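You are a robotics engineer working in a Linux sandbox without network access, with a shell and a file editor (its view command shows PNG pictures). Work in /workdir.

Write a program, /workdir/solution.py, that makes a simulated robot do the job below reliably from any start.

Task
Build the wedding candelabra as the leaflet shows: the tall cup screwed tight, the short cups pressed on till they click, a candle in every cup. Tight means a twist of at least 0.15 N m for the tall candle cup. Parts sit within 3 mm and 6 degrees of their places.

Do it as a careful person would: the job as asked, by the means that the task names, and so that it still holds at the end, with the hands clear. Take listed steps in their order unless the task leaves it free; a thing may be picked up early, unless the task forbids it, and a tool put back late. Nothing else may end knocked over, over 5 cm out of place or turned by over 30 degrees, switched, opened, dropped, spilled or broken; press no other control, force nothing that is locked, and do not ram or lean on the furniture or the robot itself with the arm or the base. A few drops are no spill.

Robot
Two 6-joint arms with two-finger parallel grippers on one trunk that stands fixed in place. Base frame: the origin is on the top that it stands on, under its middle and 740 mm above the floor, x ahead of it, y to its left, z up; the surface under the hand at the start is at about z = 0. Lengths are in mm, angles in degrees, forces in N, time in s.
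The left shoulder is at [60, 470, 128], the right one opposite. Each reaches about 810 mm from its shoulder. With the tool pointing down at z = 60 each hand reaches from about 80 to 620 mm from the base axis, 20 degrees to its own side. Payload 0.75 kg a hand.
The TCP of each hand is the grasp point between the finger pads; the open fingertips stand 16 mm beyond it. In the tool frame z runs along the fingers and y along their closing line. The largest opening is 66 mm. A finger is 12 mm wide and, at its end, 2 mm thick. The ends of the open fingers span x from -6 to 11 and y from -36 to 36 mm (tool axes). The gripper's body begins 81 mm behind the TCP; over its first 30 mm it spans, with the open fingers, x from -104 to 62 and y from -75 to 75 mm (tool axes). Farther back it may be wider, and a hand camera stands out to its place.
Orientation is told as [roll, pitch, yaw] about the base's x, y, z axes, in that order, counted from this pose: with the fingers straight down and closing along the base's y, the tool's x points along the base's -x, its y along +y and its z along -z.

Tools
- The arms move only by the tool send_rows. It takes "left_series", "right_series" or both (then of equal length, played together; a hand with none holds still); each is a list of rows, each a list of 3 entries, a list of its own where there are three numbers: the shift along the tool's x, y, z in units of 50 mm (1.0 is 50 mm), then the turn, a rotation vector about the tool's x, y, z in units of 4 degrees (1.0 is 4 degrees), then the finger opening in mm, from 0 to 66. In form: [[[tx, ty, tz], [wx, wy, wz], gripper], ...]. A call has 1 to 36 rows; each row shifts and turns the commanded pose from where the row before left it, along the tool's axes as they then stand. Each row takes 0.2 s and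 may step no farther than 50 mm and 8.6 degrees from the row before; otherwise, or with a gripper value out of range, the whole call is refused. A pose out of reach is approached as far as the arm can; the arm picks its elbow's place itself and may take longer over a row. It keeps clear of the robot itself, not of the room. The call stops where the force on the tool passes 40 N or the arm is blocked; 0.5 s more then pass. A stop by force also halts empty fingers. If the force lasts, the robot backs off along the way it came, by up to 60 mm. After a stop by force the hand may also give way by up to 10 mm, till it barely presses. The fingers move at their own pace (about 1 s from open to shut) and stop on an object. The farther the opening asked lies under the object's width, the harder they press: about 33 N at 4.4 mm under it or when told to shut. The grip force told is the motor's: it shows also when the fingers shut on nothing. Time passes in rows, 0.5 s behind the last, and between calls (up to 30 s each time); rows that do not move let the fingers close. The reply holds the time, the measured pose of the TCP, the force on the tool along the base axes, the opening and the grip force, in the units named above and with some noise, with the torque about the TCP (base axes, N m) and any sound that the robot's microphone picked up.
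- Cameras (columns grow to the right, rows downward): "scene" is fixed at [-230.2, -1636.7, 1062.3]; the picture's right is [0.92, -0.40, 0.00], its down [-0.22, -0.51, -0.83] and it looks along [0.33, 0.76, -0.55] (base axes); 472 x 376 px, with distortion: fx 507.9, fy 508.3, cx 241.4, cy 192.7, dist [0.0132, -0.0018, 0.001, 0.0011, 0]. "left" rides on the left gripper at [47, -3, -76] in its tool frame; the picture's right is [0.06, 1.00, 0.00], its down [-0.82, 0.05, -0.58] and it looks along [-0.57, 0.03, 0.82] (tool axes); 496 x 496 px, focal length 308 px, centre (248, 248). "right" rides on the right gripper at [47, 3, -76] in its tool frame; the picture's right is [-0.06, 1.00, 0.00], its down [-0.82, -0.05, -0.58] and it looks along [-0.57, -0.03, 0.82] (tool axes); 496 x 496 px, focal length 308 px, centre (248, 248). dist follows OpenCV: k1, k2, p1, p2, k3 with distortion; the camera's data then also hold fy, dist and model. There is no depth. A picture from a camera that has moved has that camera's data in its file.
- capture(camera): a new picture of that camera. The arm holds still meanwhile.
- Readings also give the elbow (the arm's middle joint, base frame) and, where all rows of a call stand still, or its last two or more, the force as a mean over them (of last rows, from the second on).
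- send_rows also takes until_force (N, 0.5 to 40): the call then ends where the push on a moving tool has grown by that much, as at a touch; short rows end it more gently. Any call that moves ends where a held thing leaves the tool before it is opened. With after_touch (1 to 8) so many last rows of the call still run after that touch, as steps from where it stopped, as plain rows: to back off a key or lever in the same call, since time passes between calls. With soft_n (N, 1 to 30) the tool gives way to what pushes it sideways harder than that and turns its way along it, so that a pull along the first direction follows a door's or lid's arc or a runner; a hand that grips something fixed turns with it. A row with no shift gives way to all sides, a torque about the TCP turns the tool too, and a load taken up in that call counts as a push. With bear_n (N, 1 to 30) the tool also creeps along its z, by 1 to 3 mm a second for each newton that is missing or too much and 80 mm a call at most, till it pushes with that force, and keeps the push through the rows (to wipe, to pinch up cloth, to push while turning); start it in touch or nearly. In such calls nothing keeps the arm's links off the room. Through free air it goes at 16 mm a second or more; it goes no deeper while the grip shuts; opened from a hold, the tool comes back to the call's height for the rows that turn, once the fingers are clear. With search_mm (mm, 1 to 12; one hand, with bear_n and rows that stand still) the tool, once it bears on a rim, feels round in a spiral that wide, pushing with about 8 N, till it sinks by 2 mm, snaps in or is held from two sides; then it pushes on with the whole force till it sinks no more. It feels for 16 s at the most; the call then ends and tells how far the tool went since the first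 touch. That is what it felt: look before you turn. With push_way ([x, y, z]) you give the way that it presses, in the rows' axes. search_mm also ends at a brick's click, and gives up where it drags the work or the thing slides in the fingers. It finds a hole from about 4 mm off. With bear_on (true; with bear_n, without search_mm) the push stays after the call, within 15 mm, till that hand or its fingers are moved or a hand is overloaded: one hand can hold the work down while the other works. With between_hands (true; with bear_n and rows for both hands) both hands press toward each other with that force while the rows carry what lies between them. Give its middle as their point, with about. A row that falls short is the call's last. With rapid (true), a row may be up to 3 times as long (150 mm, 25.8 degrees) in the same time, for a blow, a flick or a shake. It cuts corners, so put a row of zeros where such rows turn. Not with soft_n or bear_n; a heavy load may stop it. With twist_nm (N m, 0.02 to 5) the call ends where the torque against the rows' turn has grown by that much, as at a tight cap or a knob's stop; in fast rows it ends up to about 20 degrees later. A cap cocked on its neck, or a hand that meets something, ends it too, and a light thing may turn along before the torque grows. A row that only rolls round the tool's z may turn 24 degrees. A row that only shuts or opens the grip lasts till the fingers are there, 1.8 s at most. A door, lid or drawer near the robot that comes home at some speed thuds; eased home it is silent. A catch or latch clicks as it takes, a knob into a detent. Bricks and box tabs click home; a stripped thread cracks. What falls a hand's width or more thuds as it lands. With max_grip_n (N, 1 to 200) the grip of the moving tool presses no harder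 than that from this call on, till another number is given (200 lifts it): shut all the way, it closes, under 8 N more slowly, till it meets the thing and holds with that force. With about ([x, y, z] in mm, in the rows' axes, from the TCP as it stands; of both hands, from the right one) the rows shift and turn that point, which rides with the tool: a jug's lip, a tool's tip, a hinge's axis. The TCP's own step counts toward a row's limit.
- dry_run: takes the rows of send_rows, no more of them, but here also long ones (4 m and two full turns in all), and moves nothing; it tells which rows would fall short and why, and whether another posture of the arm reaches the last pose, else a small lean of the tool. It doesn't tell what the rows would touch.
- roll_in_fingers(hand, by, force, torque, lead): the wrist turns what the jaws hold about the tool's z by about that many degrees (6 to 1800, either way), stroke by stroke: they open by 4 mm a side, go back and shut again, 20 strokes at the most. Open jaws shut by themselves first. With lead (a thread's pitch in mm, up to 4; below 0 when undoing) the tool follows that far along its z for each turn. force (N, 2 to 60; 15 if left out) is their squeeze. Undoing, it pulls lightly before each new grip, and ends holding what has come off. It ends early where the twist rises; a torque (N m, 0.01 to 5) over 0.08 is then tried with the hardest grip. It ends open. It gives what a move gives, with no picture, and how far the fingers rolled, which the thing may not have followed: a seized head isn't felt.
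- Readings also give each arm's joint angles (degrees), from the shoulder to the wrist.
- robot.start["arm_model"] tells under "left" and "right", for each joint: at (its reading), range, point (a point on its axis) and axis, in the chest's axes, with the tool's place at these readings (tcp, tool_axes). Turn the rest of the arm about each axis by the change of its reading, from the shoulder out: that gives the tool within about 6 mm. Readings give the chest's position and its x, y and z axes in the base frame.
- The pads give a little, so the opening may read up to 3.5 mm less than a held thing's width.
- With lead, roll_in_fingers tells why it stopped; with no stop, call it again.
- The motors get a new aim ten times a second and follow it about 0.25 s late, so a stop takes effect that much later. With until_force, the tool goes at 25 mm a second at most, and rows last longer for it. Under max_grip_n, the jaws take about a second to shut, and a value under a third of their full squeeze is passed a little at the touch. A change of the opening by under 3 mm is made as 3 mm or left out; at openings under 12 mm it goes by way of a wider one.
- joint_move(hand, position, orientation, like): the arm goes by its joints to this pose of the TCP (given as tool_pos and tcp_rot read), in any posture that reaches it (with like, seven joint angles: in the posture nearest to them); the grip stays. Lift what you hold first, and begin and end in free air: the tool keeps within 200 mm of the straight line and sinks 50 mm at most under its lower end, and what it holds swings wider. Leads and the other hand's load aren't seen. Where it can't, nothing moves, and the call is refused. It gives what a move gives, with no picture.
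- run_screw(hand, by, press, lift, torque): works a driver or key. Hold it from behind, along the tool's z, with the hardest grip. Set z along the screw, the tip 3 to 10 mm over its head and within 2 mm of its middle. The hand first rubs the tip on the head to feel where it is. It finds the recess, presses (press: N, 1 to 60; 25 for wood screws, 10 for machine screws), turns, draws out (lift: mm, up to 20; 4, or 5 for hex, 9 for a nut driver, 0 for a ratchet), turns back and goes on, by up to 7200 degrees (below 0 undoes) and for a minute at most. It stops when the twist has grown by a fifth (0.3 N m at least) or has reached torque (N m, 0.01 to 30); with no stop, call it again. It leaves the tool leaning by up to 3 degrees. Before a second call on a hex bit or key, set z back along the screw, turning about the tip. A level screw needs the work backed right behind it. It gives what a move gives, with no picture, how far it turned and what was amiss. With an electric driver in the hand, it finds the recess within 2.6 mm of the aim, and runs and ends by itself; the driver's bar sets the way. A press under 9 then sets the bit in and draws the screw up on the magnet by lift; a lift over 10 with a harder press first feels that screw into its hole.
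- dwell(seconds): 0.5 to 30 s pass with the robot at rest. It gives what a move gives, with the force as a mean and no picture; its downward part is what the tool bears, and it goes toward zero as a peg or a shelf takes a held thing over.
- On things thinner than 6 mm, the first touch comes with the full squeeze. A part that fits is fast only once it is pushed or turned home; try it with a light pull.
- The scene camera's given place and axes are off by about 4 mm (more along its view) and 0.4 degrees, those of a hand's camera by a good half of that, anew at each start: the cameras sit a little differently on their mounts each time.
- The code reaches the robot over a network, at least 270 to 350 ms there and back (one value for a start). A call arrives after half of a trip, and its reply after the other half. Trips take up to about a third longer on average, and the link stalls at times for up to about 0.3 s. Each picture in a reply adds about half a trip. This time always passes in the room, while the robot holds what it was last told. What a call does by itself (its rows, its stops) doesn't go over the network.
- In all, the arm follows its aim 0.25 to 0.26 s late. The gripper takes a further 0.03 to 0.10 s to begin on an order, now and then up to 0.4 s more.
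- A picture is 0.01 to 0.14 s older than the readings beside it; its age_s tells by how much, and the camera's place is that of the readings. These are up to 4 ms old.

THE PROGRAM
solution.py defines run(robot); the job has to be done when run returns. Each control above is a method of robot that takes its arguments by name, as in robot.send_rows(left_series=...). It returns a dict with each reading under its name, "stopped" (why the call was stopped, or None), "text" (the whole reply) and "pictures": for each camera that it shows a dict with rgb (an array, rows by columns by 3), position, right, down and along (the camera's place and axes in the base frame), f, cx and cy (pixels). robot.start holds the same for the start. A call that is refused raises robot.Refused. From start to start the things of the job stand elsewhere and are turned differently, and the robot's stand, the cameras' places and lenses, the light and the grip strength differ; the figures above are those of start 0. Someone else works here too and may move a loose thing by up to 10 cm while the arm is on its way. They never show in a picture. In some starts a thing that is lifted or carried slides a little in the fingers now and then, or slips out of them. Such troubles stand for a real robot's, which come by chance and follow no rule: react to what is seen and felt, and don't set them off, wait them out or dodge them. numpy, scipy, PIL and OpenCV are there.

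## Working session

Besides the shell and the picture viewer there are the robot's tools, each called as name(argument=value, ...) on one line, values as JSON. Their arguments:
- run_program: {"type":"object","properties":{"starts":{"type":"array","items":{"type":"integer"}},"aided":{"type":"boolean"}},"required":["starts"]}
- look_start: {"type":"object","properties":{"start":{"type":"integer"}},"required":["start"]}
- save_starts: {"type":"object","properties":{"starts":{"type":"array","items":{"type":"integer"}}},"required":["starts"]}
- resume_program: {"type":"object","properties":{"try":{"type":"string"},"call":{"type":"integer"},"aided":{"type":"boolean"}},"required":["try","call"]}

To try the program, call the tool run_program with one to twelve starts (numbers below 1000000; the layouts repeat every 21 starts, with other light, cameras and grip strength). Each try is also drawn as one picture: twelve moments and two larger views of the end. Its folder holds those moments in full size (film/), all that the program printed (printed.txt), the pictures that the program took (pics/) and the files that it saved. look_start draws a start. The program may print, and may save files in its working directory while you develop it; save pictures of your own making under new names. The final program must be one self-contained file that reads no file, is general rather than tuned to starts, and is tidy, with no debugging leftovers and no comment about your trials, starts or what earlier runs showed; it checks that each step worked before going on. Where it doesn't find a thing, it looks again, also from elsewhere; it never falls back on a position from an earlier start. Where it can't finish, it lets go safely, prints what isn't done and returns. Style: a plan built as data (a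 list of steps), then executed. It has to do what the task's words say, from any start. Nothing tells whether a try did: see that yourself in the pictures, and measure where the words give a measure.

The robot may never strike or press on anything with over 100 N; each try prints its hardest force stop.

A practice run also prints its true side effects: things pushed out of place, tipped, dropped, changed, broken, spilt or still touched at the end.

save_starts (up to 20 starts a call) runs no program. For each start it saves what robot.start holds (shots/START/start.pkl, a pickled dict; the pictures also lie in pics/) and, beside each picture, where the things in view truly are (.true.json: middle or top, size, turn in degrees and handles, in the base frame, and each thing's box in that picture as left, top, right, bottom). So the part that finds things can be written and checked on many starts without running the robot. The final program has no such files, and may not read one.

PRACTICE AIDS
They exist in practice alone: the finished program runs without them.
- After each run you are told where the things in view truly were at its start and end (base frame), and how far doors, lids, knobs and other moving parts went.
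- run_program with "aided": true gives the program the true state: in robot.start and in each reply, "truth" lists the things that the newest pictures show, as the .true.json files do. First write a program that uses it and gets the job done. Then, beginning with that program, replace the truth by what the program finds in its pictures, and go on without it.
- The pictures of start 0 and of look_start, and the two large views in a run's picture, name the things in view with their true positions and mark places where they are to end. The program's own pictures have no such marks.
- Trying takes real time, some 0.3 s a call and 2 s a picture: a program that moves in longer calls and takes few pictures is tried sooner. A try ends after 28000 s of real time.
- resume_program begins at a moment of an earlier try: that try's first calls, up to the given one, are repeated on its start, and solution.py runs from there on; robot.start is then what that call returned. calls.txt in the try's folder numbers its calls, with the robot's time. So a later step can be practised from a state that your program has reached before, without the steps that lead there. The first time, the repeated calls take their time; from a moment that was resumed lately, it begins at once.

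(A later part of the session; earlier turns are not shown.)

run_program(starts=[48,49,50,51,52,53,54,55,56,57,58,59], aided=true)

```text
start 48: the program ran to its end; ended at 1621 s after 925 calls; force stops 0; side effects: none; picture: runs/035_start48/film.png
truly, at the start (base frame, mm): marble plinth middle [360.0, -230.0, 58.0], turned -90.0 degrees; rose ring middle [455.0, -415.0, 19.0], turned -90.0 degrees; candelabra column middle [123.0, -624.0, 28.0], turned 73.0 degrees; candelabra crosspiece middle [282.0, -418.0, 18.0], turned -47.0 degrees; drip dish middle [220.0, -216.0, 7.0], turned -96.0 degrees; drip dish middle [200.0, 119.0, 7.0], turned 92.0 degrees; drip dish middle [231.0, -94.0, 7.0], turned 17.0 degrees; drip dish middle [332.0, 50.0, 7.0], turned -136.0 degrees; dinner candle middle [476.0, -110.0, 63.0], turned -75.0 degrees; dinner candle middle [463.0, -62.0, 63.0], turned -75.0 degrees; dinner candle middle [451.0, -13.0, 63.0], turned -75.0 degrees; dinner candle middle [438.0, 35.0, 63.0], turned -75.0 degrees; dinner candle middle [425.0, 83.0, 63.0], turned -75.0 degrees; tall candle cup middle [384.0, -628.0, 30.0], turned -67.0 degrees; short candle cup middle [511.0, -535.0, 20.0], turned -153.0 degrees; short candle cup middle [203.0, 4.0, 20.0], turned -79.0 degrees
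truly, at the end (base frame, mm): marble plinth middle [361.0, -229.0, 58.0], turned -91.0 degrees; rose ring middle [362.0, -229.0, 43.0], turned -91.0 degrees; candelabra column middle [361.0, -230.0, 62.0], turned 162.0 degrees; candelabra crosspiece middle [362.0, -229.0, 108.0], turned -1.0 degrees; drip dish middle [447.0, -230.0, 118.0], turned -118.0 degrees; drip dish middle [277.0, -227.0, 118.0], turned 59.0 degrees; drip dish middle [360.0, -314.0, 118.0], turned -2.0 degrees; drip dish middle [364.0, -144.0, 118.0], turned -147.0 degrees; dinner candle middle [476.0, -110.0, 63.0], turned -75.0 degrees; dinner candle middle [463.0, -62.0, 63.0], turned -75.0 degrees; dinner candle middle [451.0, -13.0, 63.0], turned -75.0 degrees; dinner candle middle [438.0, 35.0, 63.0], turned -75.0 degrees; dinner candle middle [425.0, 83.0, 63.0], turned -75.0 degrees; tall candle cup middle [361.0, -229.0, 135.0], turned -18.0 degrees; short candle cup middle [165.0, 81.0, 14.0], turned 83.0 degrees; short candle cup middle [195.0, 32.0, 14.0], turned 42.0 degrees
crosspiece: the short cup is not where it was
left short cup: the short cup does not click
left short cup: the short cup does not click
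left short cup: the short cup does not click
left short cup: the short cup is not seen in its place
left short cup: the hand meets something on its way down
left short cup: the hand meets something on its way down
left short cup: the short cup is not where it was
Giving up: the left short cup cannot be put in its place. Not done: left short cup, right short cup, near short cup, far candle, left candle, middle candle, right candle, near candle.

start 49: the program ran to its end; ended at 1762 s after 1087 calls; force stops 0; side effects: none; picture: runs/035_start49/film.png
truly, at the start (base frame, mm): marble plinth middle [354.0, -316.0, 58.0], turned -93.0 degrees; rose ring middle [455.0, -515.0, 19.0], turned -90.0 degrees; candelabra column middle [175.0, -707.0, 28.0], turned -132.0 degrees; candelabra crosspiece middle [279.0, -538.0, 18.0], turned -64.0 degrees; drip dish middle [255.0, -171.0, 7.0], turned -10.0 degrees; drip dish middle [258.0, -24.0, 7.0], turned 98.0 degrees; drip dish middle [103.0, -201.0, 7.0], turned -68.0 degrees; drip dish middle [41.0, -109.0, 7.0], turned 171.0 degrees; dinner candle middle [468.0, -182.0, 63.0], turned -80.0 degrees; dinner candle middle [459.0, -132.0, 63.0], turned -80.0 degrees; dinner candle middle [450.0, -83.0, 63.0], turned -80.0 degrees; dinner candle middle [441.0, -34.0, 63.0], turned -80.0 degrees; dinner candle middle [433.0, 15.0, 63.0], turned -80.0 degrees; tall candle cup middle [521.0, -651.0, 30.0], turned -31.0 degrees; short candle cup middle [154.0, -349.0, 20.0], turned -20.0 degrees; short candle cup middle [227.0, -272.0, 20.0], turned 74.0 degrees
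truly, at the end (base frame, mm): marble plinth middle [355.0, -316.0, 58.0], turned -93.0 degrees; rose ring middle [356.0, -315.0, 43.0], turned -92.0 degrees; candelabra column middle [355.0, -315.0, 62.0], turned -46.0 degrees; candelabra crosspiece middle [355.0, -315.0, 108.0], turned -3.0 degrees; drip dish middle [352.0, -400.0, 118.0], turned -13.0 degrees; drip dish middle [441.0, -320.0, 118.0], turned 76.0 degrees; drip dish middle [359.0, -230.0, 118.0], turned -111.0 degrees; drip dish middle [271.0, -311.0, 118.0], turned 129.0 degrees; dinner candle middle [440.0, -320.0, 189.0], turned -123.0 degrees; dinner candle middle [359.0, -230.0, 189.0], turned -93.0 degrees; dinner candle middle [354.0, -316.0, 198.0], turned -103.0 degrees; dinner candle middle [351.0, -401.0, 189.0], turned -123.0 degrees; dinner candle middle [270.0, -311.0, 189.0], turned -92.0 degrees; tall candle cup middle [355.0, -316.0, 135.0], turned -8.0 degrees; short candle cup middle [351.0, -400.0, 136.0], turned -73.0 degrees; short candle cup middle [359.0, -230.0, 136.0], turned 61.0 degrees

start 50: the program ran to its end; ended at 1774 s after 1151 calls; force stops 0; side effects: none; picture: runs/035_start50/film.png
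truly, at the start (base frame, mm): marble plinth middle [330.0, -211.0, 58.0], turned -90.0 degrees; rose ring middle [455.0, -415.0, 19.0], turned -90.0 degrees; candelabra column middle [502.0, -529.0, 28.0], turned 106.0 degrees; candelabra crosspiece middle [264.0, -437.0, 18.0], turned -32.0 degrees; drip dish middle [127.0, -114.0, 7.0], turned -131.0 degrees; drip dish middle [195.0, 105.0, 7.0], turned 0.0 degrees; drip dish middle [376.0, -93.0, 7.0], turned 154.0 degrees; drip dish middle [350.0, 94.0, 7.0], turned -97.0 degrees; dinner candle middle [457.0, -114.0, 63.0], turned -90.0 degrees; dinner candle middle [457.0, -64.0, 63.0], turned -90.0 degrees; dinner candle middle [457.0, -14.0, 63.0], turned -90.0 degrees; dinner candle middle [457.0, 36.0, 63.0], turned -90.0 degrees; dinner candle middle [457.0, 86.0, 63.0], turned -90.0 degrees; tall candle cup middle [480.0, -590.0, 30.0], turned 81.0 degrees; short candle cup middle [314.0, -8.0, 20.0], turned -107.0 degrees; short candle cup middle [165.0, -193.0, 20.0], turned 177.0 degrees
truly, at the end (base frame, mm): marble plinth middle [330.0, -210.0, 58.0], turned -92.0 degrees; rose ring middle [332.0, -209.0, 43.0], turned -92.0 degrees; candelabra column middle [331.0, -210.0, 62.0], turned 176.0 degrees; candelabra crosspiece middle [331.0, -209.0, 108.0], turned -2.0 degrees; drip dish middle [416.0, -212.0, 118.0], turned -175.0 degrees; drip dish middle [328.0, -295.0, 118.0], turned -61.0 degrees; drip dish middle [334.0, -125.0, 118.0], turned 81.0 degrees; drip dish middle [246.0, -206.0, 118.0], turned -100.0 degrees; dinner candle middle [331.0, -210.0, 198.0], turned -73.0 degrees; dinner candle middle [415.0, -212.0, 189.0], turned -131.0 degrees; dinner candle middle [334.0,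 -125.0, 189.0], turned -92.0 degrees; dinner candle middle [329.0, -295.0, 189.0], turned -72.0 degrees; dinner candle middle [246.0, -206.0, 189.0], turned -72.0 degrees; tall candle cup middle [330.0, -210.0, 135.0], turned 115.0 degrees; short candle cup middle [334.0, -124.0, 136.0], turned -111.0 degrees; short candle cup middle [246.0, -206.0, 136.0], turned -164.0 degrees
column: the column is not where it was

start 51: the program ran to its end; ended at 1718 s after 1123 calls; force stops 0; side effects: none; picture: runs/035_start51/film.png
truly, at the start (base frame, mm): marble plinth middle [356.0, -319.0, 58.0], turned -87.0 degrees; rose ring middle [455.0, -515.0, 19.0], turned -90.0 degrees; candelabra column middle [254.0, -725.0, 28.0], turned 42.0 degrees; candelabra crosspiece middle [253.0, -533.0, 18.0], turned -58.0 degrees; drip dish middle [63.0, -176.0, 7.0], turned 172.0 degrees; drip dish middle [146.0, 6.0, 7.0], turned 144.0 degrees; drip dish middle [169.0, -325.0, 7.0], turned 42.0 degrees; drip dish middle [543.0, -7.0, 7.0], turned 165.0 degrees; dinner candle middle [439.0, -166.0, 63.0], turned -83.0 degrees; dinner candle middle [433.0, -117.0, 63.0], turned -83.0 degrees; dinner candle middle [427.0, -67.0, 63.0], turned -83.0 degrees; dinner candle middle [421.0, -17.0, 63.0], turned -83.0 degrees; dinner candle middle [414.0, 32.0, 63.0], turned -83.0 degrees; tall candle cup middle [500.0, -634.0, 30.0], turned -113.0 degrees; short candle cup middle [465.0, -269.0, 20.0], turned -158.0 degrees; short candle cup middle [234.0, -203.0, 20.0], turned 129.0 degrees
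truly, at the end (base frame, mm): marble plinth middle [355.0, -319.0, 58.0], turned -88.0 degrees; rose ring middle [356.0, -319.0, 43.0], turned -87.0 degrees; candelabra column middle [355.0, -319.0, 62.0], turned 114.0 degrees; candelabra crosspiece middle [355.0, -320.0, 108.0], turned 2.0 degrees; drip dish middle [352.0, -235.0, 118.0], turned 122.0 degrees; drip dish middle [440.0, -317.0, 118.0], turned 106.0 degrees; drip dish middle [359.0, -405.0, 118.0], turned 42.0 degrees; drip dish middle [270.0, -323.0, 118.0], turned 158.0 degrees; dinner candle middle [439.0, -317.0, 189.0], turned -131.0 degrees; dinner candle middle [351.0, -235.0, 189.0], turned -92.0 degrees; dinner candle middle [355.0, -320.0, 198.0], turned -101.0 degrees; dinner candle middle [357.0, -405.0, 189.0], turned -122.0 degrees; dinner candle middle [270.0, -324.0, 189.0], turned -101.0 degrees; tall candle cup middle [355.0, -319.0, 135.0], turned -93.0 degrees; short candle cup middle [440.0, -317.0, 136.0], turned -157.0 degrees; short candle cup middle [358.0, -405.0, 136.0], turned 83.0 degrees

start 52: the program ran to its end; ended at 2029 s after 1293 calls; force stops 0; side effects: none; picture: runs/035_start52/film.png
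truly, at the start (base frame, mm): marble plinth middle [353.0, -136.0, 58.0], turned -90.0 degrees; rose ring middle [431.0, -338.0, 19.0], turned 179.0 degrees; candelabra column middle [497.0, -456.0, 28.0], turned -82.0 degrees; candelabra crosspiece middle [229.0, -359.0, 18.0], turned 3.0 degrees; drip dish middle [227.0, -69.0, 7.0], turned 71.0 degrees; drip dish middle [128.0, 183.0, 7.0], turned 168.0 degrees; drip dish middle [148.0, 57.0, 7.0], turned -113.0 degrees; drip dish middle [242.0, 100.0, 7.0], turned 80.0 degrees; dinner candle middle [486.0, -4.0, 63.0], turned -84.0 degrees; dinner candle middle [481.0, 45.0, 63.0], turned -84.0 degrees; dinner candle middle [476.0, 95.0, 63.0], turned -84.0 degrees; dinner candle middle [470.0, 145.0, 63.0], turned -84.0 degrees; dinner candle middle [465.0, 194.0, 63.0], turned -84.0 degrees; tall candle cup middle [269.0, -527.0, 30.0], turned -14.0 degrees; short candle cup middle [202.0, -179.0, 20.0], turned 110.0 degrees; short candle cup middle [472.0, -133.0, 20.0], turned 101.0 degrees
truly, at the end (base frame, mm): marble plinth middle [356.0, -137.0, 58.0], turned -92.0 degrees; rose ring middle [355.0, -136.0, 43.0], turned 177.0 degrees; candelabra column middle [355.0, -137.0, 62.0], turned -71.0 degrees; candelabra crosspiece middle [356.0, -137.0, 108.0], turned -2.0 degrees; drip dish middle [272.0, -133.0, 118.0], turned 109.0 degrees; drip dish middle [353.0, -222.0, 118.0], turned 132.0 degrees; drip dish middle [360.0, -52.0, 118.0], turned -146.0 degrees; drip dish middle [442.0, -141.0, 118.0], turned 48.0 degrees; dinner candle middle [442.0, -141.0, 189.0], turned -97.0 degrees; dinner candle middle [271.0, -134.0, 189.0], turned -126.0 degrees; dinner candle middle [353.0, -223.0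, 189.0], turned -148.0 degrees; dinner candle middle [356.0, -137.0, 198.0], turned -138.0 degrees; tall candle cup middle [356.0, -137.0, 135.0], turned 12.0 degrees; short candle cup middle [272.0, -134.0, 136.0], turned 107.0 degrees; short candle cup middle [360.0, -52.0, 136.0], turned 109.0 degrees; short candle cup middle [353.0, -222.0, 136.0], turned -91.0 degrees

start 53: the program ran to its end; ended at 2114 s after 1289 calls; force stops 0; side effects: none; picture: runs/035_start53/film.png
truly, at the start (base frame, mm): marble plinth middle [409.0, -133.0, 58.0], turned -92.0 degrees; rose ring middle [429.0, -298.0, 19.0], turned 94.0 degrees; candelabra column middle [224.0, -415.0, 28.0], turned 59.0 degrees; candelabra crosspiece middle [212.0, -235.0, 18.0], turned -79.0 degrees; drip dish middle [144.0, 20.0, 7.0], turned 59.0 degrees; drip dish middle [155.0, 122.0, 7.0], turned 12.0 degrees; drip dish middle [235.0, 122.0, 7.0], turned -4.0 degrees; drip dish middle [319.0, 213.0, 7.0], turned -162.0 degrees; dinner candle middle [460.0, -11.0, 63.0], turned -77.0 degrees; dinner candle middle [449.0, 38.0, 63.0], turned -77.0 degrees; dinner candle middle [438.0, 87.0, 63.0], turned -77.0 degrees; dinner candle middle [427.0, 135.0, 63.0], turned -77.0 degrees; dinner candle middle [417.0, 184.0, 63.0], turned -77.0 degrees; tall candle cup middle [342.0, -442.0, 30.0], turned 162.0 degrees; short candle cup middle [291.0, -84.0, 20.0], turned 34.0 degrees; short candle cup middle [88.0, -58.0, 20.0], turned 67.0 degrees
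truly, at the end (base frame, mm): marble plinth middle [406.0, -136.0, 58.0], turned -93.0 degrees; rose ring middle [408.0, -135.0, 43.0], turned 87.0 degrees; candelabra column middle [406.0, -136.0, 62.0], turned 53.0 degrees; candelabra crosspiece middle [406.0, -136.0, 108.0], turned -93.0 degrees; drip dish middle [491.0, -139.0, 118.0], turned 17.0 degrees; drip dish middle [410.0, -50.0, 118.0], turned -1.0 degrees; drip dish middle [402.0, -220.0, 118.0], turned -35.0 degrees; drip dish middle [320.0, -132.0, 118.0], turned 55.0 degrees; dinner candle middle [491.0, -140.0, 189.0], turned -91.0 degrees; dinner candle middle [321.0, -131.0, 189.0], turned -99.0 degrees; dinner candle middle [401.0, -221.0, 189.0], turned -140.0 degrees; dinner candle middle [405.0, -135.0, 198.0], turned -129.0 degrees; dinner candle middle [410.0, -50.0, 189.0], turned -101.0 degrees; tall candle cup middle [406.0, -136.0, 135.0], turned 177.0 degrees; short candle cup middle [410.0, -51.0, 136.0], turned 32.0 degrees; short candle cup middle [321.0, -132.0, 136.0], turned 114.0 degrees
right drip dish: the drip dish is not where it was

start 54: the program ran to its end; ended at 1926 s after 1221 calls; force stops 0; side effects: none; picture: runs/035_start54/film.png
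truly, at the start (base frame, mm): marble plinth middle [334.0, -128.0, 58.0], turned -92.0 degrees; rose ring middle [455.0, -315.0, 19.0], turned -90.0 degrees; candelabra column middle [309.0, -503.0, 28.0], turned 49.0 degrees; candelabra crosspiece middle [273.0, -319.0, 18.0], turned -47.0 degrees; drip dish middle [264.0, 105.0, 7.0], turned -21.0 degrees; drip dish middle [131.0, -7.0, 7.0], turned 145.0 degrees; drip dish middle [552.0, 168.0, 7.0], turned 33.0 degrees; drip dish middle [292.0, 217.0, 7.0], turned 39.0 degrees; dinner candle middle [445.0, -5.0, 63.0], turned -90.0 degrees; dinner candle middle [445.0, 45.0, 63.0], turned -90.0 degrees; dinner candle middle [445.0, 95.0, 63.0], turned -90.0 degrees; dinner candle middle [445.0, 145.0, 63.0], turned -90.0 degrees; dinner candle middle [445.0, 195.0, 63.0], turned -90.0 degrees; tall candle cup middle [496.0, -448.0, 30.0], turned -114.0 degrees; short candle cup middle [218.0, -35.0, 20.0], turned -113.0 degrees; short candle cup middle [302.0, 18.0, 20.0], turned 93.0 degrees
truly, at the end (base frame, mm): marble plinth middle [334.0, -129.0, 58.0], turned -92.0 degrees; rose ring middle [335.0, -127.0, 43.0], turned -93.0 degrees; candelabra column middle [335.0, -128.0, 62.0], turned 117.0 degrees; candelabra crosspiece middle [334.0, -128.0, 108.0], turned -2.0 degrees; drip dish middle [337.0, -43.0, 118.0], turned -33.0 degrees; drip dish middle [419.0, -132.0, 118.0], turned 103.0 degrees; drip dish middle [331.0, -213.0, 118.0], turned -20.0 degrees; drip dish middle [249.0, -125.0, 118.0], turned -23.0 degrees; dinner candle middle [419.0, -132.0, 189.0], turned -93.0 degrees; dinner candle middle [336.0, -44.0, 189.0], turned -105.0 degrees; dinner candle middle [334.0, -129.0,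 198.0], turned -112.0 degrees; dinner candle middle [250.0, -126.0, 189.0], turned -122.0 degrees; dinner candle middle [331.0, -214.0, 189.0], turned -152.0 degrees; tall candle cup middle [334.0, -129.0, 135.0], turned -90.0 degrees; short candle cup middle [249.0, -125.0, 136.0], turned -39.0 degrees; short candle cup middle [337.0, -44.0, 136.0], turned 82.0 degrees
rose ring: the rose ring is not where it was

start 55: the program ran to its end; ended at 1919 s after 1256 calls; force stops 0; side effects: none; picture: runs/035_start55/film.png
truly, at the start (base frame, mm): marble plinth middle [360.0, -130.0, 58.0], turned -90.0 degrees; rose ring middle [455.0, -315.0, 19.0], turned -90.0 degrees; candelabra column middle [250.0, -21.0, 28.0], turned -169.0 degrees; candelabra crosspiece middle [283.0, -317.0, 18.0], turned -42.0 degrees; drip dish middle [239.0, 61.0, 7.0], turned 44.0 degrees; drip dish middle [240.0, 200.0, 7.0], turned -113.0 degrees; drip dish middle [352.0, 101.0, 7.0], turned 29.0 degrees; drip dish middle [479.0, -99.0, 7.0], turned -15.0 degrees; dinner candle middle [451.0, -5.0, 63.0], turned -99.0 degrees; dinner candle middle [459.0, 44.0, 63.0], turned -99.0 degrees; dinner candle middle [467.0, 94.0, 63.0], turned -99.0 degrees; dinner candle middle [476.0, 143.0, 63.0], turned -99.0 degrees; dinner candle middle [484.0, 192.0, 63.0], turned -99.0 degrees; tall candle cup middle [351.0, -533.0, 30.0], turned 131.0 degrees; short candle cup middle [330.0, -17.0, 20.0], turned -4.0 degrees; short candle cup middle [380.0, -20.0, 20.0], turned -174.0 degrees
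truly, at the end (base frame, mm): marble plinth middle [359.0, -131.0, 58.0], turned -90.0 degrees; rose ring middle [360.0, -130.0, 43.0], turned -91.0 degrees; candelabra column middle [360.0, -130.0, 62.0], turned 151.0 degrees; candelabra crosspiece middle [360.0, -131.0, 108.0], turned 0.0 degrees; drip dish middle [360.0, -46.0, 118.0], turned 36.0 degrees; drip dish middle [275.0, -130.0, 118.0], turned -144.0 degrees; drip dish middle [360.0, -216.0, 118.0], turned 19.0 degrees; drip dish middle [445.0, -130.0, 118.0], turned -8.0 degrees; dinner candle middle [360.0, -45.0, 189.0], turned -110.0 degrees; dinner candle middle [444.0, -130.0, 189.0], turned -139.0 degrees; dinner candle middle [274.0, -131.0, 189.0], turned -139.0 degrees; dinner candle middle [360.0, -216.0, 189.0], turned -173.0 degrees; dinner candle middle [359.0, -131.0, 198.0], turned -163.0 degrees; tall candle cup middle [359.0, -131.0, 135.0], turned 168.0 degrees; short candle cup middle [445.0, -131.0, 136.0], turned -104.0 degrees; short candle cup middle [360.0, -46.0, 136.0], turned -173.0 degrees

start 56: the program ran to its end; ended at 2196 s after 1311 calls; force stops 0; side effects: none; picture: runs/035_start56/film.png
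truly, at the start (base frame, mm): marble plinth middle [369.0, -125.0, 58.0], turned -90.0 degrees; rose ring middle [455.0, -315.0, 19.0], turned -90.0 degrees; candelabra column middle [289.0, -522.0, 28.0], turned 82.0 degrees; candelabra crosspiece middle [265.0, -317.0, 18.0], turned -41.0 degrees; drip dish middle [133.0, -41.0, 7.0], turned -80.0 degrees; drip dish middle [297.0, 83.0, 7.0], turned -155.0 degrees; drip dish middle [225.0, 196.0, 7.0], turned 140.0 degrees; dinner candle middle [421.0, -11.0, 63.0], turned -97.0 degrees; dinner candle middle [427.0, 39.0, 63.0], turned -97.0 degrees; dinner candle middle [433.0, 88.0, 63.0], turned -97.0 degrees; dinner candle middle [438.0, 138.0, 63.0], turned -97.0 degrees; dinner candle middle [444.0, 188.0, 63.0], turned -97.0 degrees; tall candle cup middle [347.0, -508.0, 30.0], turned -59.0 degrees; short candle cup middle [239.0, -36.0, 20.0], turned -162.0 degrees; short candle cup middle [246.0, -139.0, 20.0], turned -155.0 degrees; short candle cup middle [473.0, -188.0, 20.0], turned -82.0 degrees
truly, at the end (base frame, mm): marble plinth middle [369.0, -128.0, 58.0], turned -91.0 degrees; rose ring middle [369.0, -126.0, 43.0], turned -93.0 degrees; candelabra column middle [369.0, -127.0, 62.0], turned 125.0 degrees; candelabra crosspiece middle [369.0, -127.0, 108.0], turned -1.0 degrees; drip dish middle [454.0, -128.0, 118.0], turned -123.0 degrees; drip dish middle [368.0, -212.0, 118.0], turned 69.0 degrees; drip dish middle [371.0, -41.0, 118.0], turned -168.0 degrees; drip dish middle [285.0, -125.0, 118.0], turned 68.0 degrees; dinner candle middle [454.0, -129.0, 189.0], turned -109.0 degrees; dinner candle middle [284.0, -125.0, 189.0], turned -119.0 degrees; dinner candle middle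 [367.0, -212.0, 189.0], turned -150.0 degrees; dinner candle middle [369.0, -128.0, 198.0], turned -139.0 degrees; dinner candle middle [372.0, -42.0, 189.0], turned -119.0 degrees; tall candle cup middle [369.0, -128.0, 135.0], turned -38.0 degrees; short candle cup middle [284.0, -125.0, 136.0], turned 175.0 degrees; short candle cup middle [367.0, -212.0, 136.0], turned -177.0 degrees
crosspiece: the right arm stopped short: stopped in row 12 (right hand): the held thing left the tool; the commanded pose is now the measured one

start 57: the program ran to its end; ended at 2197 s after 1373 calls; force stops 0; side effects: cb candle is still touched; picture: runs/035_start57/film.png
truly, at the start (base frame, mm): marble plinth middle [353.0, -116.0, 58.0], turned -88.0 degrees; rose ring middle [455.0, -315.0, 19.0], turned -90.0 degrees; candelabra column middle [440.0, -437.0, 28.0], turned 9.0 degrees; candelabra crosspiece middle [266.0, -325.0, 18.0], turned -43.0 degrees; drip dish middle [199.0, 142.0, 7.0], turned -140.0 degrees; drip dish middle [159.0, -3.0, 7.0], turned 28.0 degrees; drip dish middle [178.0, -102.0, 7.0], turned -6.0 degrees; drip dish middle [554.0, 162.0, 7.0], turned 103.0 degrees; dinner candle middle [445.0, -5.0, 63.0], turned -90.0 degrees; dinner candle middle [445.0, 45.0, 63.0], turned -90.0 degrees; dinner candle middle [445.0, 95.0, 63.0], turned -90.0 degrees; dinner candle middle [445.0, 145.0, 63.0], turned -90.0 degrees; dinner candle middle [445.0, 195.0, 63.0], turned -90.0 degrees; tall candle cup middle [379.0, -501.0, 30.0], turned 114.0 degrees; short candle cup middle [292.0, 34.0, 20.0], turned 80.0 degrees; short candle cup middle [477.0, -176.0, 20.0], turned 136.0 degrees
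truly, at the end (base frame, mm): marble plinth middle [353.0, -117.0, 58.0], turned -89.0 degrees; rose ring middle [354.0, -116.0, 43.0], turned -89.0 degrees; candelabra column middle [353.0, -116.0, 62.0], turned 80.0 degrees; candelabra crosspiece middle [353.0, -117.0, 108.0], turned 1.0 degrees; drip dish middle [355.0, -202.0, 118.0], turned -170.0 degrees; drip dish middle [438.0, -115.0, 118.0], turned -9.0 degrees; drip dish middle [351.0, -31.0, 118.0], turned -15.0 degrees; drip dish middle [268.0, -118.0, 118.0], turned 136.0 degrees; dinner candle middle [267.0, -119.0, 189.0], turned -103.0 degrees; dinner candle middle [353.0, -117.0, 198.0], turned -98.0 degrees; dinner candle middle [354.0, -202.0, 189.0], turned -78.0 degrees; dinner candle middle [351.0, -32.0, 189.0], turned -111.0 degrees; dinner candle middle [437.0, -116.0, 189.0], turned -153.0 degrees; tall candle cup middle [353.0, -117.0, 135.0], turned 105.0 degrees; short candle cup middle [354.0, -202.0, 136.0], turned 113.0 degrees; short candle cup middle [351.0, -32.0, 136.0], turned 158.0 degrees
near candle: the candle meets nothing in its place

start 58: the program ran to its end; ended at 1962 s after 1250 calls; force stops 0; side effects: none; picture: runs/035_start58/film.png
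truly, at the start (base frame, mm): marble plinth middle [349.0, -121.0, 58.0], turned -86.0 degrees; rose ring middle [455.0, -315.0, 19.0], turned -90.0 degrees; candelabra column middle [467.0, -529.0, 28.0], turned 106.0 degrees; candelabra crosspiece middle [263.0, -304.0, 18.0], turned -20.0 degrees; drip dish middle [158.0, -77.0, 7.0], turned -119.0 degrees; drip dish middle [139.0, 222.0, 7.0], turned -110.0 degrees; drip dish middle [581.0, 176.0, 7.0], turned -66.0 degrees; drip dish middle [252.0, 50.0, 7.0], turned 118.0 degrees; dinner candle middle [418.0, 22.0, 63.0], turned -68.0 degrees; dinner candle middle [400.0, 68.0, 63.0], turned -68.0 degrees; dinner candle middle [382.0, 115.0, 63.0], turned -68.0 degrees; dinner candle middle [363.0, 161.0, 63.0], turned -68.0 degrees; dinner candle middle [345.0, 208.0, 63.0], turned -68.0 degrees; tall candle cup middle [258.0, -497.0, 30.0], turned 45.0 degrees; short candle cup middle [232.0, -139.0, 20.0], turned 40.0 degrees; short candle cup middle [484.0, -134.0, 20.0], turned -115.0 degrees
truly, at the end (base frame, mm): marble plinth middle [349.0, -122.0, 58.0], turned -87.0 degrees; rose ring middle [350.0, -120.0, 43.0], turned -88.0 degrees; candelabra column middle [349.0, -121.0, 62.0], turned -172.0 degrees; candelabra crosspiece middle [349.0, -121.0, 108.0], turned 3.0 degrees; drip dish middle [345.0, -36.0, 118.0], turned -145.0 degrees; drip dish middle [355.0, -206.0, 118.0], turned -136.0 degrees; drip dish middle [264.0, -126.0, 118.0], turned -86.0 degrees; drip dish middle [435.0, -116.0, 118.0], turned 92.0 degrees; dinner candle middle [264.0, -127.0, 189.0], turned -95.0 degrees; dinner candle middle [354.0, -206.0, 189.0], turned -133.0 degrees; dinner candle middle [349.0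, -122.0, 198.0], turned -125.0 degrees; dinner candle middle [345.0, -36.0, 189.0], turned -84.0 degrees; dinner candle middle [434.0, -117.0, 189.0], turned -149.0 degrees; tall candle cup middle [349.0, -122.0, 135.0], turned 36.0 degrees; short candle cup middle [344.0, -37.0, 136.0], turned 47.0 degrees; short candle cup middle [354.0, -206.0, 136.0], turned -110.0 degrees

start 59: the program ran to its end; ended at 2435 s after 1608 calls; force stops 0; side effects: none; picture: runs/035_start59/film.png
truly, at the start (base frame, mm): marble plinth middle [378.0, -120.0, 58.0], turned -87.0 degrees; rose ring middle [445.0, -312.0, 19.0], turned -91.0 degrees; candelabra column middle [191.0, -476.0, 28.0], turned 98.0 degrees; candelabra crosspiece middle [235.0, -310.0, 18.0], turned -71.0 degrees; drip dish middle [239.0, 64.0, 7.0], turned -91.0 degrees; drip dish middle [56.0, 152.0, 7.0], turned 116.0 degrees; drip dish middle [317.0, 4.0, 7.0], turned 156.0 degrees; drip dish middle [336.0, 104.0, 7.0], turned 102.0 degrees; dinner candle middle [432.0, -5.0, 63.0], turned -86.0 degrees; dinner candle middle [428.0, 45.0, 63.0], turned -86.0 degrees; dinner candle middle [424.0, 95.0, 63.0], turned -86.0 degrees; dinner candle middle [420.0, 145.0, 63.0], turned -86.0 degrees; dinner candle middle [417.0, 195.0, 63.0], turned -86.0 degrees; tall candle cup middle [325.0, -518.0, 30.0], turned -113.0 degrees; short candle cup middle [131.0, 4.0, 20.0], turned 78.0 degrees; short candle cup middle [254.0, -82.0, 20.0], turned 127.0 degrees
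truly, at the end (base frame, mm): marble plinth middle [377.0, -121.0, 58.0], turned -88.0 degrees; rose ring middle [377.0, -122.0, 43.0], turned -88.0 degrees; candelabra column middle [378.0, -122.0, 62.0], turned 131.0 degrees; candelabra crosspiece middle [378.0, -122.0, 108.0], turned -88.0 degrees; drip dish middle [462.0, -119.0, 118.0], turned -150.0 degrees; drip dish middle [382.0, -206.0, 118.0], turned 59.0 degrees; drip dish middle [293.0, -124.0, 118.0], turned -120.0 degrees; drip dish middle [374.0, -36.0, 118.0], turned 96.0 degrees; dinner candle middle [292.0, -125.0, 189.0], turned -66.0 degrees; dinner candle middle [382.0, -207.0, 189.0], turned -152.0 degrees; dinner candle middle [377.0, -121.0, 198.0], turned -150.0 degrees; dinner candle middle [374.0, -37.0, 189.0], turned -102.0 degrees; dinner candle middle [463.0, -118.0, 189.0], turned -163.0 degrees; tall candle cup middle [377.0, -121.0, 135.0], turned -70.0 degrees; short candle cup middle [293.0, -125.0, 136.0], turned 51.0 degrees; short candle cup middle [462.0, -118.0, 136.0], turned 101.0 degrees
near candle: the candle does not go in
near candle: the candle sticks 10 mm above its place
near candle: the left arm finds no clear way
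near candle: the candle is not where it was
```

```bash
cd /workdir && f=runs/035_start48/log.txt; n=$(grep -n "does not click" $f | head -1 | cut -d: -f1); awk -v n=$n 'NR>n-72 && NR<=n+1' $f | cut -c1-175
```

```text
#702 r n1 at [ 514.1 -531.1   51.6] miss [-0.8 -0.1 -1.2] F [ 0.5 -0.0  1.5] S1.2 gap 43.0   
#703 r n1 at [ 514.4 -531.1   44.6] miss [-0.4 -0.0 -1.5] F [0.9 0.7 2.2] S2.0 gap 43.0   
#704 r n1 at [ 515.3 -531.3   39.4] miss [ 0.4 -0.1  0.1] F [1.0 0.9 2.2] S2.0 gap 43.0   
#705 r n1 at [ 514.5 -531.4   32.6] miss [-0.3 -0.3  0.0] F [1.5 0.8 2.3] S2.3 gap 43.0   
#706 r n1 at [ 514.4 -531.2   31.8] miss [-0.4 -0.1 -0.8] F [-0.1  1.1 12.0] S11.3 gap 28.0  {'max_grip_n': 40} 
#707 r n11 at [ 511.0 -530.6   37.0] miss [-0.8  0.0 -3.7] F [ 0.4 -0.0 -3.2] S-2.9 gap 28.0   
>> sight_seat 
#708 held short cup moved [ 0.2  0.0  1.4 -0.1  0.3  0.0]  q 0.86 0.87
#709 r n36 at [ 340.5 -118.6  183.5] miss [ -0.4 -12.9   6.5] F [ 2.1 -0.1 -1.8] S-1.8 gap 27.6   
#710 r n5 at [ 329.7 -110.0  174.6] miss [-0.2  0.9 -2.4] F [ 6.3 -0.3  1.2] S-0.2 gap 27.6   
#711 held short cup moved [ 0.6 -0.0 -1.3 -0.1 -2.5  0.0]  q 0.67 0.89
#712 r n7 at [ 398.4 -170.7  152.2] miss [-0.9 -0.8 -0.8] F [1.5 0.8 1.6] S1.0 gap 27.6   
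#713 held short cup moved [-0.2  0.1  0.4 -0.1  0.0  0.1]  q 0.90 0.90
#714 r n4 at [ 365.0 -139.2  149.8] miss [ 0.2 -0.0 -2.9] F [ 7.0 -0.1  0.8] S-0.4 gap 27.6   
#715 held short cup moved [-0.1 -0.1  0.1  0.1 -0.1 -0.0]  q 0.87 0.88
   fit46 drip dish q0.78 d [ 0.4  0.0  0.1  0.0  0.0 -0.0] at [ 364.7 -140.2  111.1] lean 0.0 yaw -0.9
   fit47 arm's end q0.60 d [-0.9 -0.5 -0.5  0.0 -0.0  0.0] at [ 363.9 -140.6   89.5] lean 0.0 yaw -0.9
>> insert short cup [ 363.9 -140.6  115.5] held [ 7.7 -0.0 31.8 -0.0  7.7 -0.5]
#716 r n1 at [ 364.0 -140.2  150.2] miss [0.4 0.2 1.7] F [-6.8 -0.6 -2.8] S-1.6 gap 27.6   
#717 r n1 at [ 363.5 -140.7  144.1] miss [-0.3  0.2 -0.1] F [1.2 0.6 2.3] S1.9 gap 27.6   
#718 r n1 at [ 363.4 -140.6  140.0] miss [-0.3  0.4  0.0] F [1.2 0.4 2.8] S2.3 gap 27.6   
#719 r n1 at [ 363.4 -140.7  135.8] miss [-0.4  0.3  0.0] F [ 1.3 -0.2  3.1] S2.7 gap 27.6   
#720 r n1 at [ 363.3 -140.5  131.2] miss [-0.3  0.5 -0.3] F [1.0 0.7 1.3] S0.8 gap 27.6   
#721 r n1 at [ 362.6 -142.2  130.7] miss [-2.0 -0.1 -0.8] F [-3.8  0.3 -2.5] S-1.9 gap 27.6   
#722 r n1 at [ 363.6 -141.5  131.1] miss [-0.9 -0.4 -0.4] F [-1.6 -0.4 -0.2] S-0.4 gap 27.6   
#723 r n1 at [ 363.8 -141.4  131.3] miss [-0.7 -0.5 -0.2] F [-2.0  0.4 -1.1] S-1.1 gap 27.6   
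#724 r n1 at [ 363.8 -140.1  131.2] miss [ 0.3  0.4 -0.3] F [0.4 0.1 0.2] S-0.2 gap 27.6   
#725 r n1 at [ 364.0 -140.2  128.6] miss [ 0.4  0.2 -2.9] F [-4.5 -0.3 -2.1] S-1.6 gap 27.6   
#726 r n1 at [ 364.3 -139.9  128.5] miss [ 0.8  0.2 -3.0] F [0.3 1.3 0.8] S0.4 gap 27.6   
#727 r n1 at [ 364.4 -140.0  126.1] miss [ 0.8  0.0 -5.4] F [-2.0 -0.6  1.8] S1.7 gap 27.6   
#728 r n1 at [ 364.4 -139.8  124.7] miss [ 1.0  0.1 -6.8] F [-3.3 -0.0  2.3] S2.4 gap 27.6   
#729 r n1 at [ 364.4 -139.8  124.6] miss [ 1.0  0.1 -6.9] F [-3.6 -0.7  4.2] S4.0 gap 27.6   
#730 r n1 at [ 363.8 -140.3  118.9] miss [  0.2   0.3 -12.7] F [-7.6 -0.9  0.1] S0.4 gap 27.6   
#731 r n1 at [ 364.1 -140.1  117.5] miss [0.5 0.2 0.6] F [5.6 0.4 2.9] S2.3 gap 27.6   
#732 r n1 at [ 364.1 -140.0  117.4] miss [0.6 0.3 2.5] F [-0.6  0.4 11.1] S10.5 gap 27.6   
>> let_go short cup at [ 363.9 -140.6  116.4] off [0.2 0.6 1.0]
#733 r n1 at [ 366.3 -137.5  150.1] miss [0.6 0.2 2.7] F [-4.9 -0.1 -1.1] S-0.7 gap 27.6   
#734 r n1 at [ 366.1 -137.2  150.1] miss [0.7 0.5 2.6] F [-3.1 -0.2 -1.2] S-0.9 gap 39.9   
#735 r n9 at [ 366.2 -135.4  189.9] miss [ 1.4  1.2 -1.9] F [ 0.4  0.2 -2.7] S-2.4 gap 39.9   
>> confirm 
#736 look ('drip dish', [364.0, -143.0, 118.0], -147.0, 0) ('candle cup', [363.0, -143.0, 137.0], -96.0, 0) ('rose ring', [362.0, -228.0, 43.0], -91.0, 0)
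   fit48 short cup q0.90 d [ 0.6 -0.4  0.9  0.0  0.0 -0.0] at [ 364.6 -140.4  117.3] lean 0.0 yaw 49.1
>> press_home 
#737 r n6 at [ 366.9 -137.1  206.1] miss [-1.3  0.6  9.4] F [2.1 0.3 2.7] S2.0 gap 39.9   
#738 r n1 at [ 366.1 -137.1  203.5] miss [-1.8  1.2  6.9] F [ 3.3 -0.4  1.8] S0.9 gap 25.9   
#739 r n1 at [ 366.7 -136.2  192.3] miss [-0.8  1.3  0.1] F [-2.0 -0.0  0.4] S0.6 gap 25.9   
#740 r n1 at [ 367.2 -135.8  188.7] miss [-0.2  1.2  1.0] F [0.7 0.2 3.0] S2.5 gap 25.9   
#741 r n1 at [ 367.6 -135.3  183.6] miss [0.5 1.2 0.4] F [1.6 1.0 2.1] S1.6 gap 25.9   
#742 r n1 at [ 367.0 -135.7  178.0] miss [-0.2  1.4 -0.7] F [1.5 0.3 1.8] S1.3 gap 25.9   
#743 r n1 at [ 367.8 -136.9  177.7] miss [-0.6  0.0 -1.0] F [-0.2  0.5 -0.2] S-0.2 gap 25.9   
#744 r n1 at [ 368.5 -135.8  177.8] miss [ 0.8  0.3 -0.9] F [-0.4 -0.9  0.6] S0.3 gap 25.9   
#745 r n1 at [ 367.9 -136.7  177.9] miss [-0.4  0.1 -0.8] F [-1.2  0.3 -0.9] S-0.4 gap 25.9   
#746 r n1 at [ 369.0 -136.6  175.8] miss [ 0.5 -0.7  0.1] F [ 2.5 -0.8  2.3] S1.7 gap 25.9   
#747 r n1 at [ 368.9 -137.2  173.1] miss [-0.0 -1.0  0.4] F [0.6 1.0 2.4] S1.9 gap 25.9   
#748 r n1 at [ 369.3 -137.0  171.8] miss [ 0.4 -1.1  2.1] F [ 1.5 -0.3  7.9] S7.2 gap 25.9   
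#749 r n1 at [ 369.3 -136.9  171.7] miss [ 0.5 -1.1  2.0] F [-2.4  0.8  8.7] S8.4 gap 25.9   
#750 r n1 at [ 369.3 -136.9  171.7] miss [ 0.5 -1.1  2.0] F [-1.8  0.9  9.2] S9.0 gap 25.9   
#751 r n1 at [ 369.3 -136.9  171.6] miss [ 0.5 -1.1  1.9] F [-3.9 -0.6 10.6] S10.7 gap 25.9   
#752 r n1 at [ 367.4 -134.8  169.5] miss [ 0.8  1.8 -0.2] F [-3.6  0.9  9.2] S9.7 gap 26.2   
#753 r n1 at [ 367.5 -134.6  169.5] miss [ 1.0  1.8 -0.2] F [ 0.5  1.5 15.4] S14.7 gap 26.2   
#754 r n1 at [ 367.6 -134.3  169.1] miss [ 1.3  1.9 -0.6] F [ 1.6  1.2 19.9] S19.0 gap 26.2   
#755 r n1 at [ 367.5 -134.1  169.1] miss [ 1.4  2.1 -0.5] F [-1.5  1.4 16.8] S17.0 gap 25.9   
#756 r n1 at [ 367.2 -134.5  169.0] miss [ 0.9  2.1 -0.6] F [-4.0  1.5 16.7] S17.2 gap 26.2   
#757 r n1 at [ 367.1 -134.7  168.8] miss [ 0.6  2.0 -0.9] F [ 0.8  1.2 22.0] S21.2 gap 26.2   
#758 r n1 at [ 367.0 -134.7  168.8] miss [ 0.5  2.1 -0.9] F [-1.0  2.0 25.9] S25.3 gap 26.2   
#759 r n1 at [ 367.0 -134.7  168.7] miss [ 0.6  2.1 -0.9] F [-3.5  1.5 24.3] S24.3 gap 26.2   
#760 r n1 at [ 367.1 -134.6  168.7] miss [ 0.7  2.1 -0.9] F [-1.2  1.5 29.0] S28.1 gap 26.2   
#761 r n1 at [ 367.2 -134.4  168.7] miss [ 0.9  2.2 -1.0] F [-1.4  1.4 29.9] S29.3 gap 26.2   
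#762 r n1 at [ 367.1 -134.4  168.6] miss [ 0.9  2.2 -1.0] F [-1.0  1.0 32.8] S32.2 gap 26.2   
#763 r n1 at [ 367.5 -134.5  169.1] miss [ 1.1  1.9 -0.6] F [ 1.9 -0.4  6.2] S5.5 gap 25.9   
#764 r n8 at [ 368.0 -134.7  199.7] miss [ 0.2 -0.5 -4.4] F [-0.4  0.7 -2.5] S-2.1 gap 25.9   
!! left short cup: the short cup does not click
>> back_off 
```

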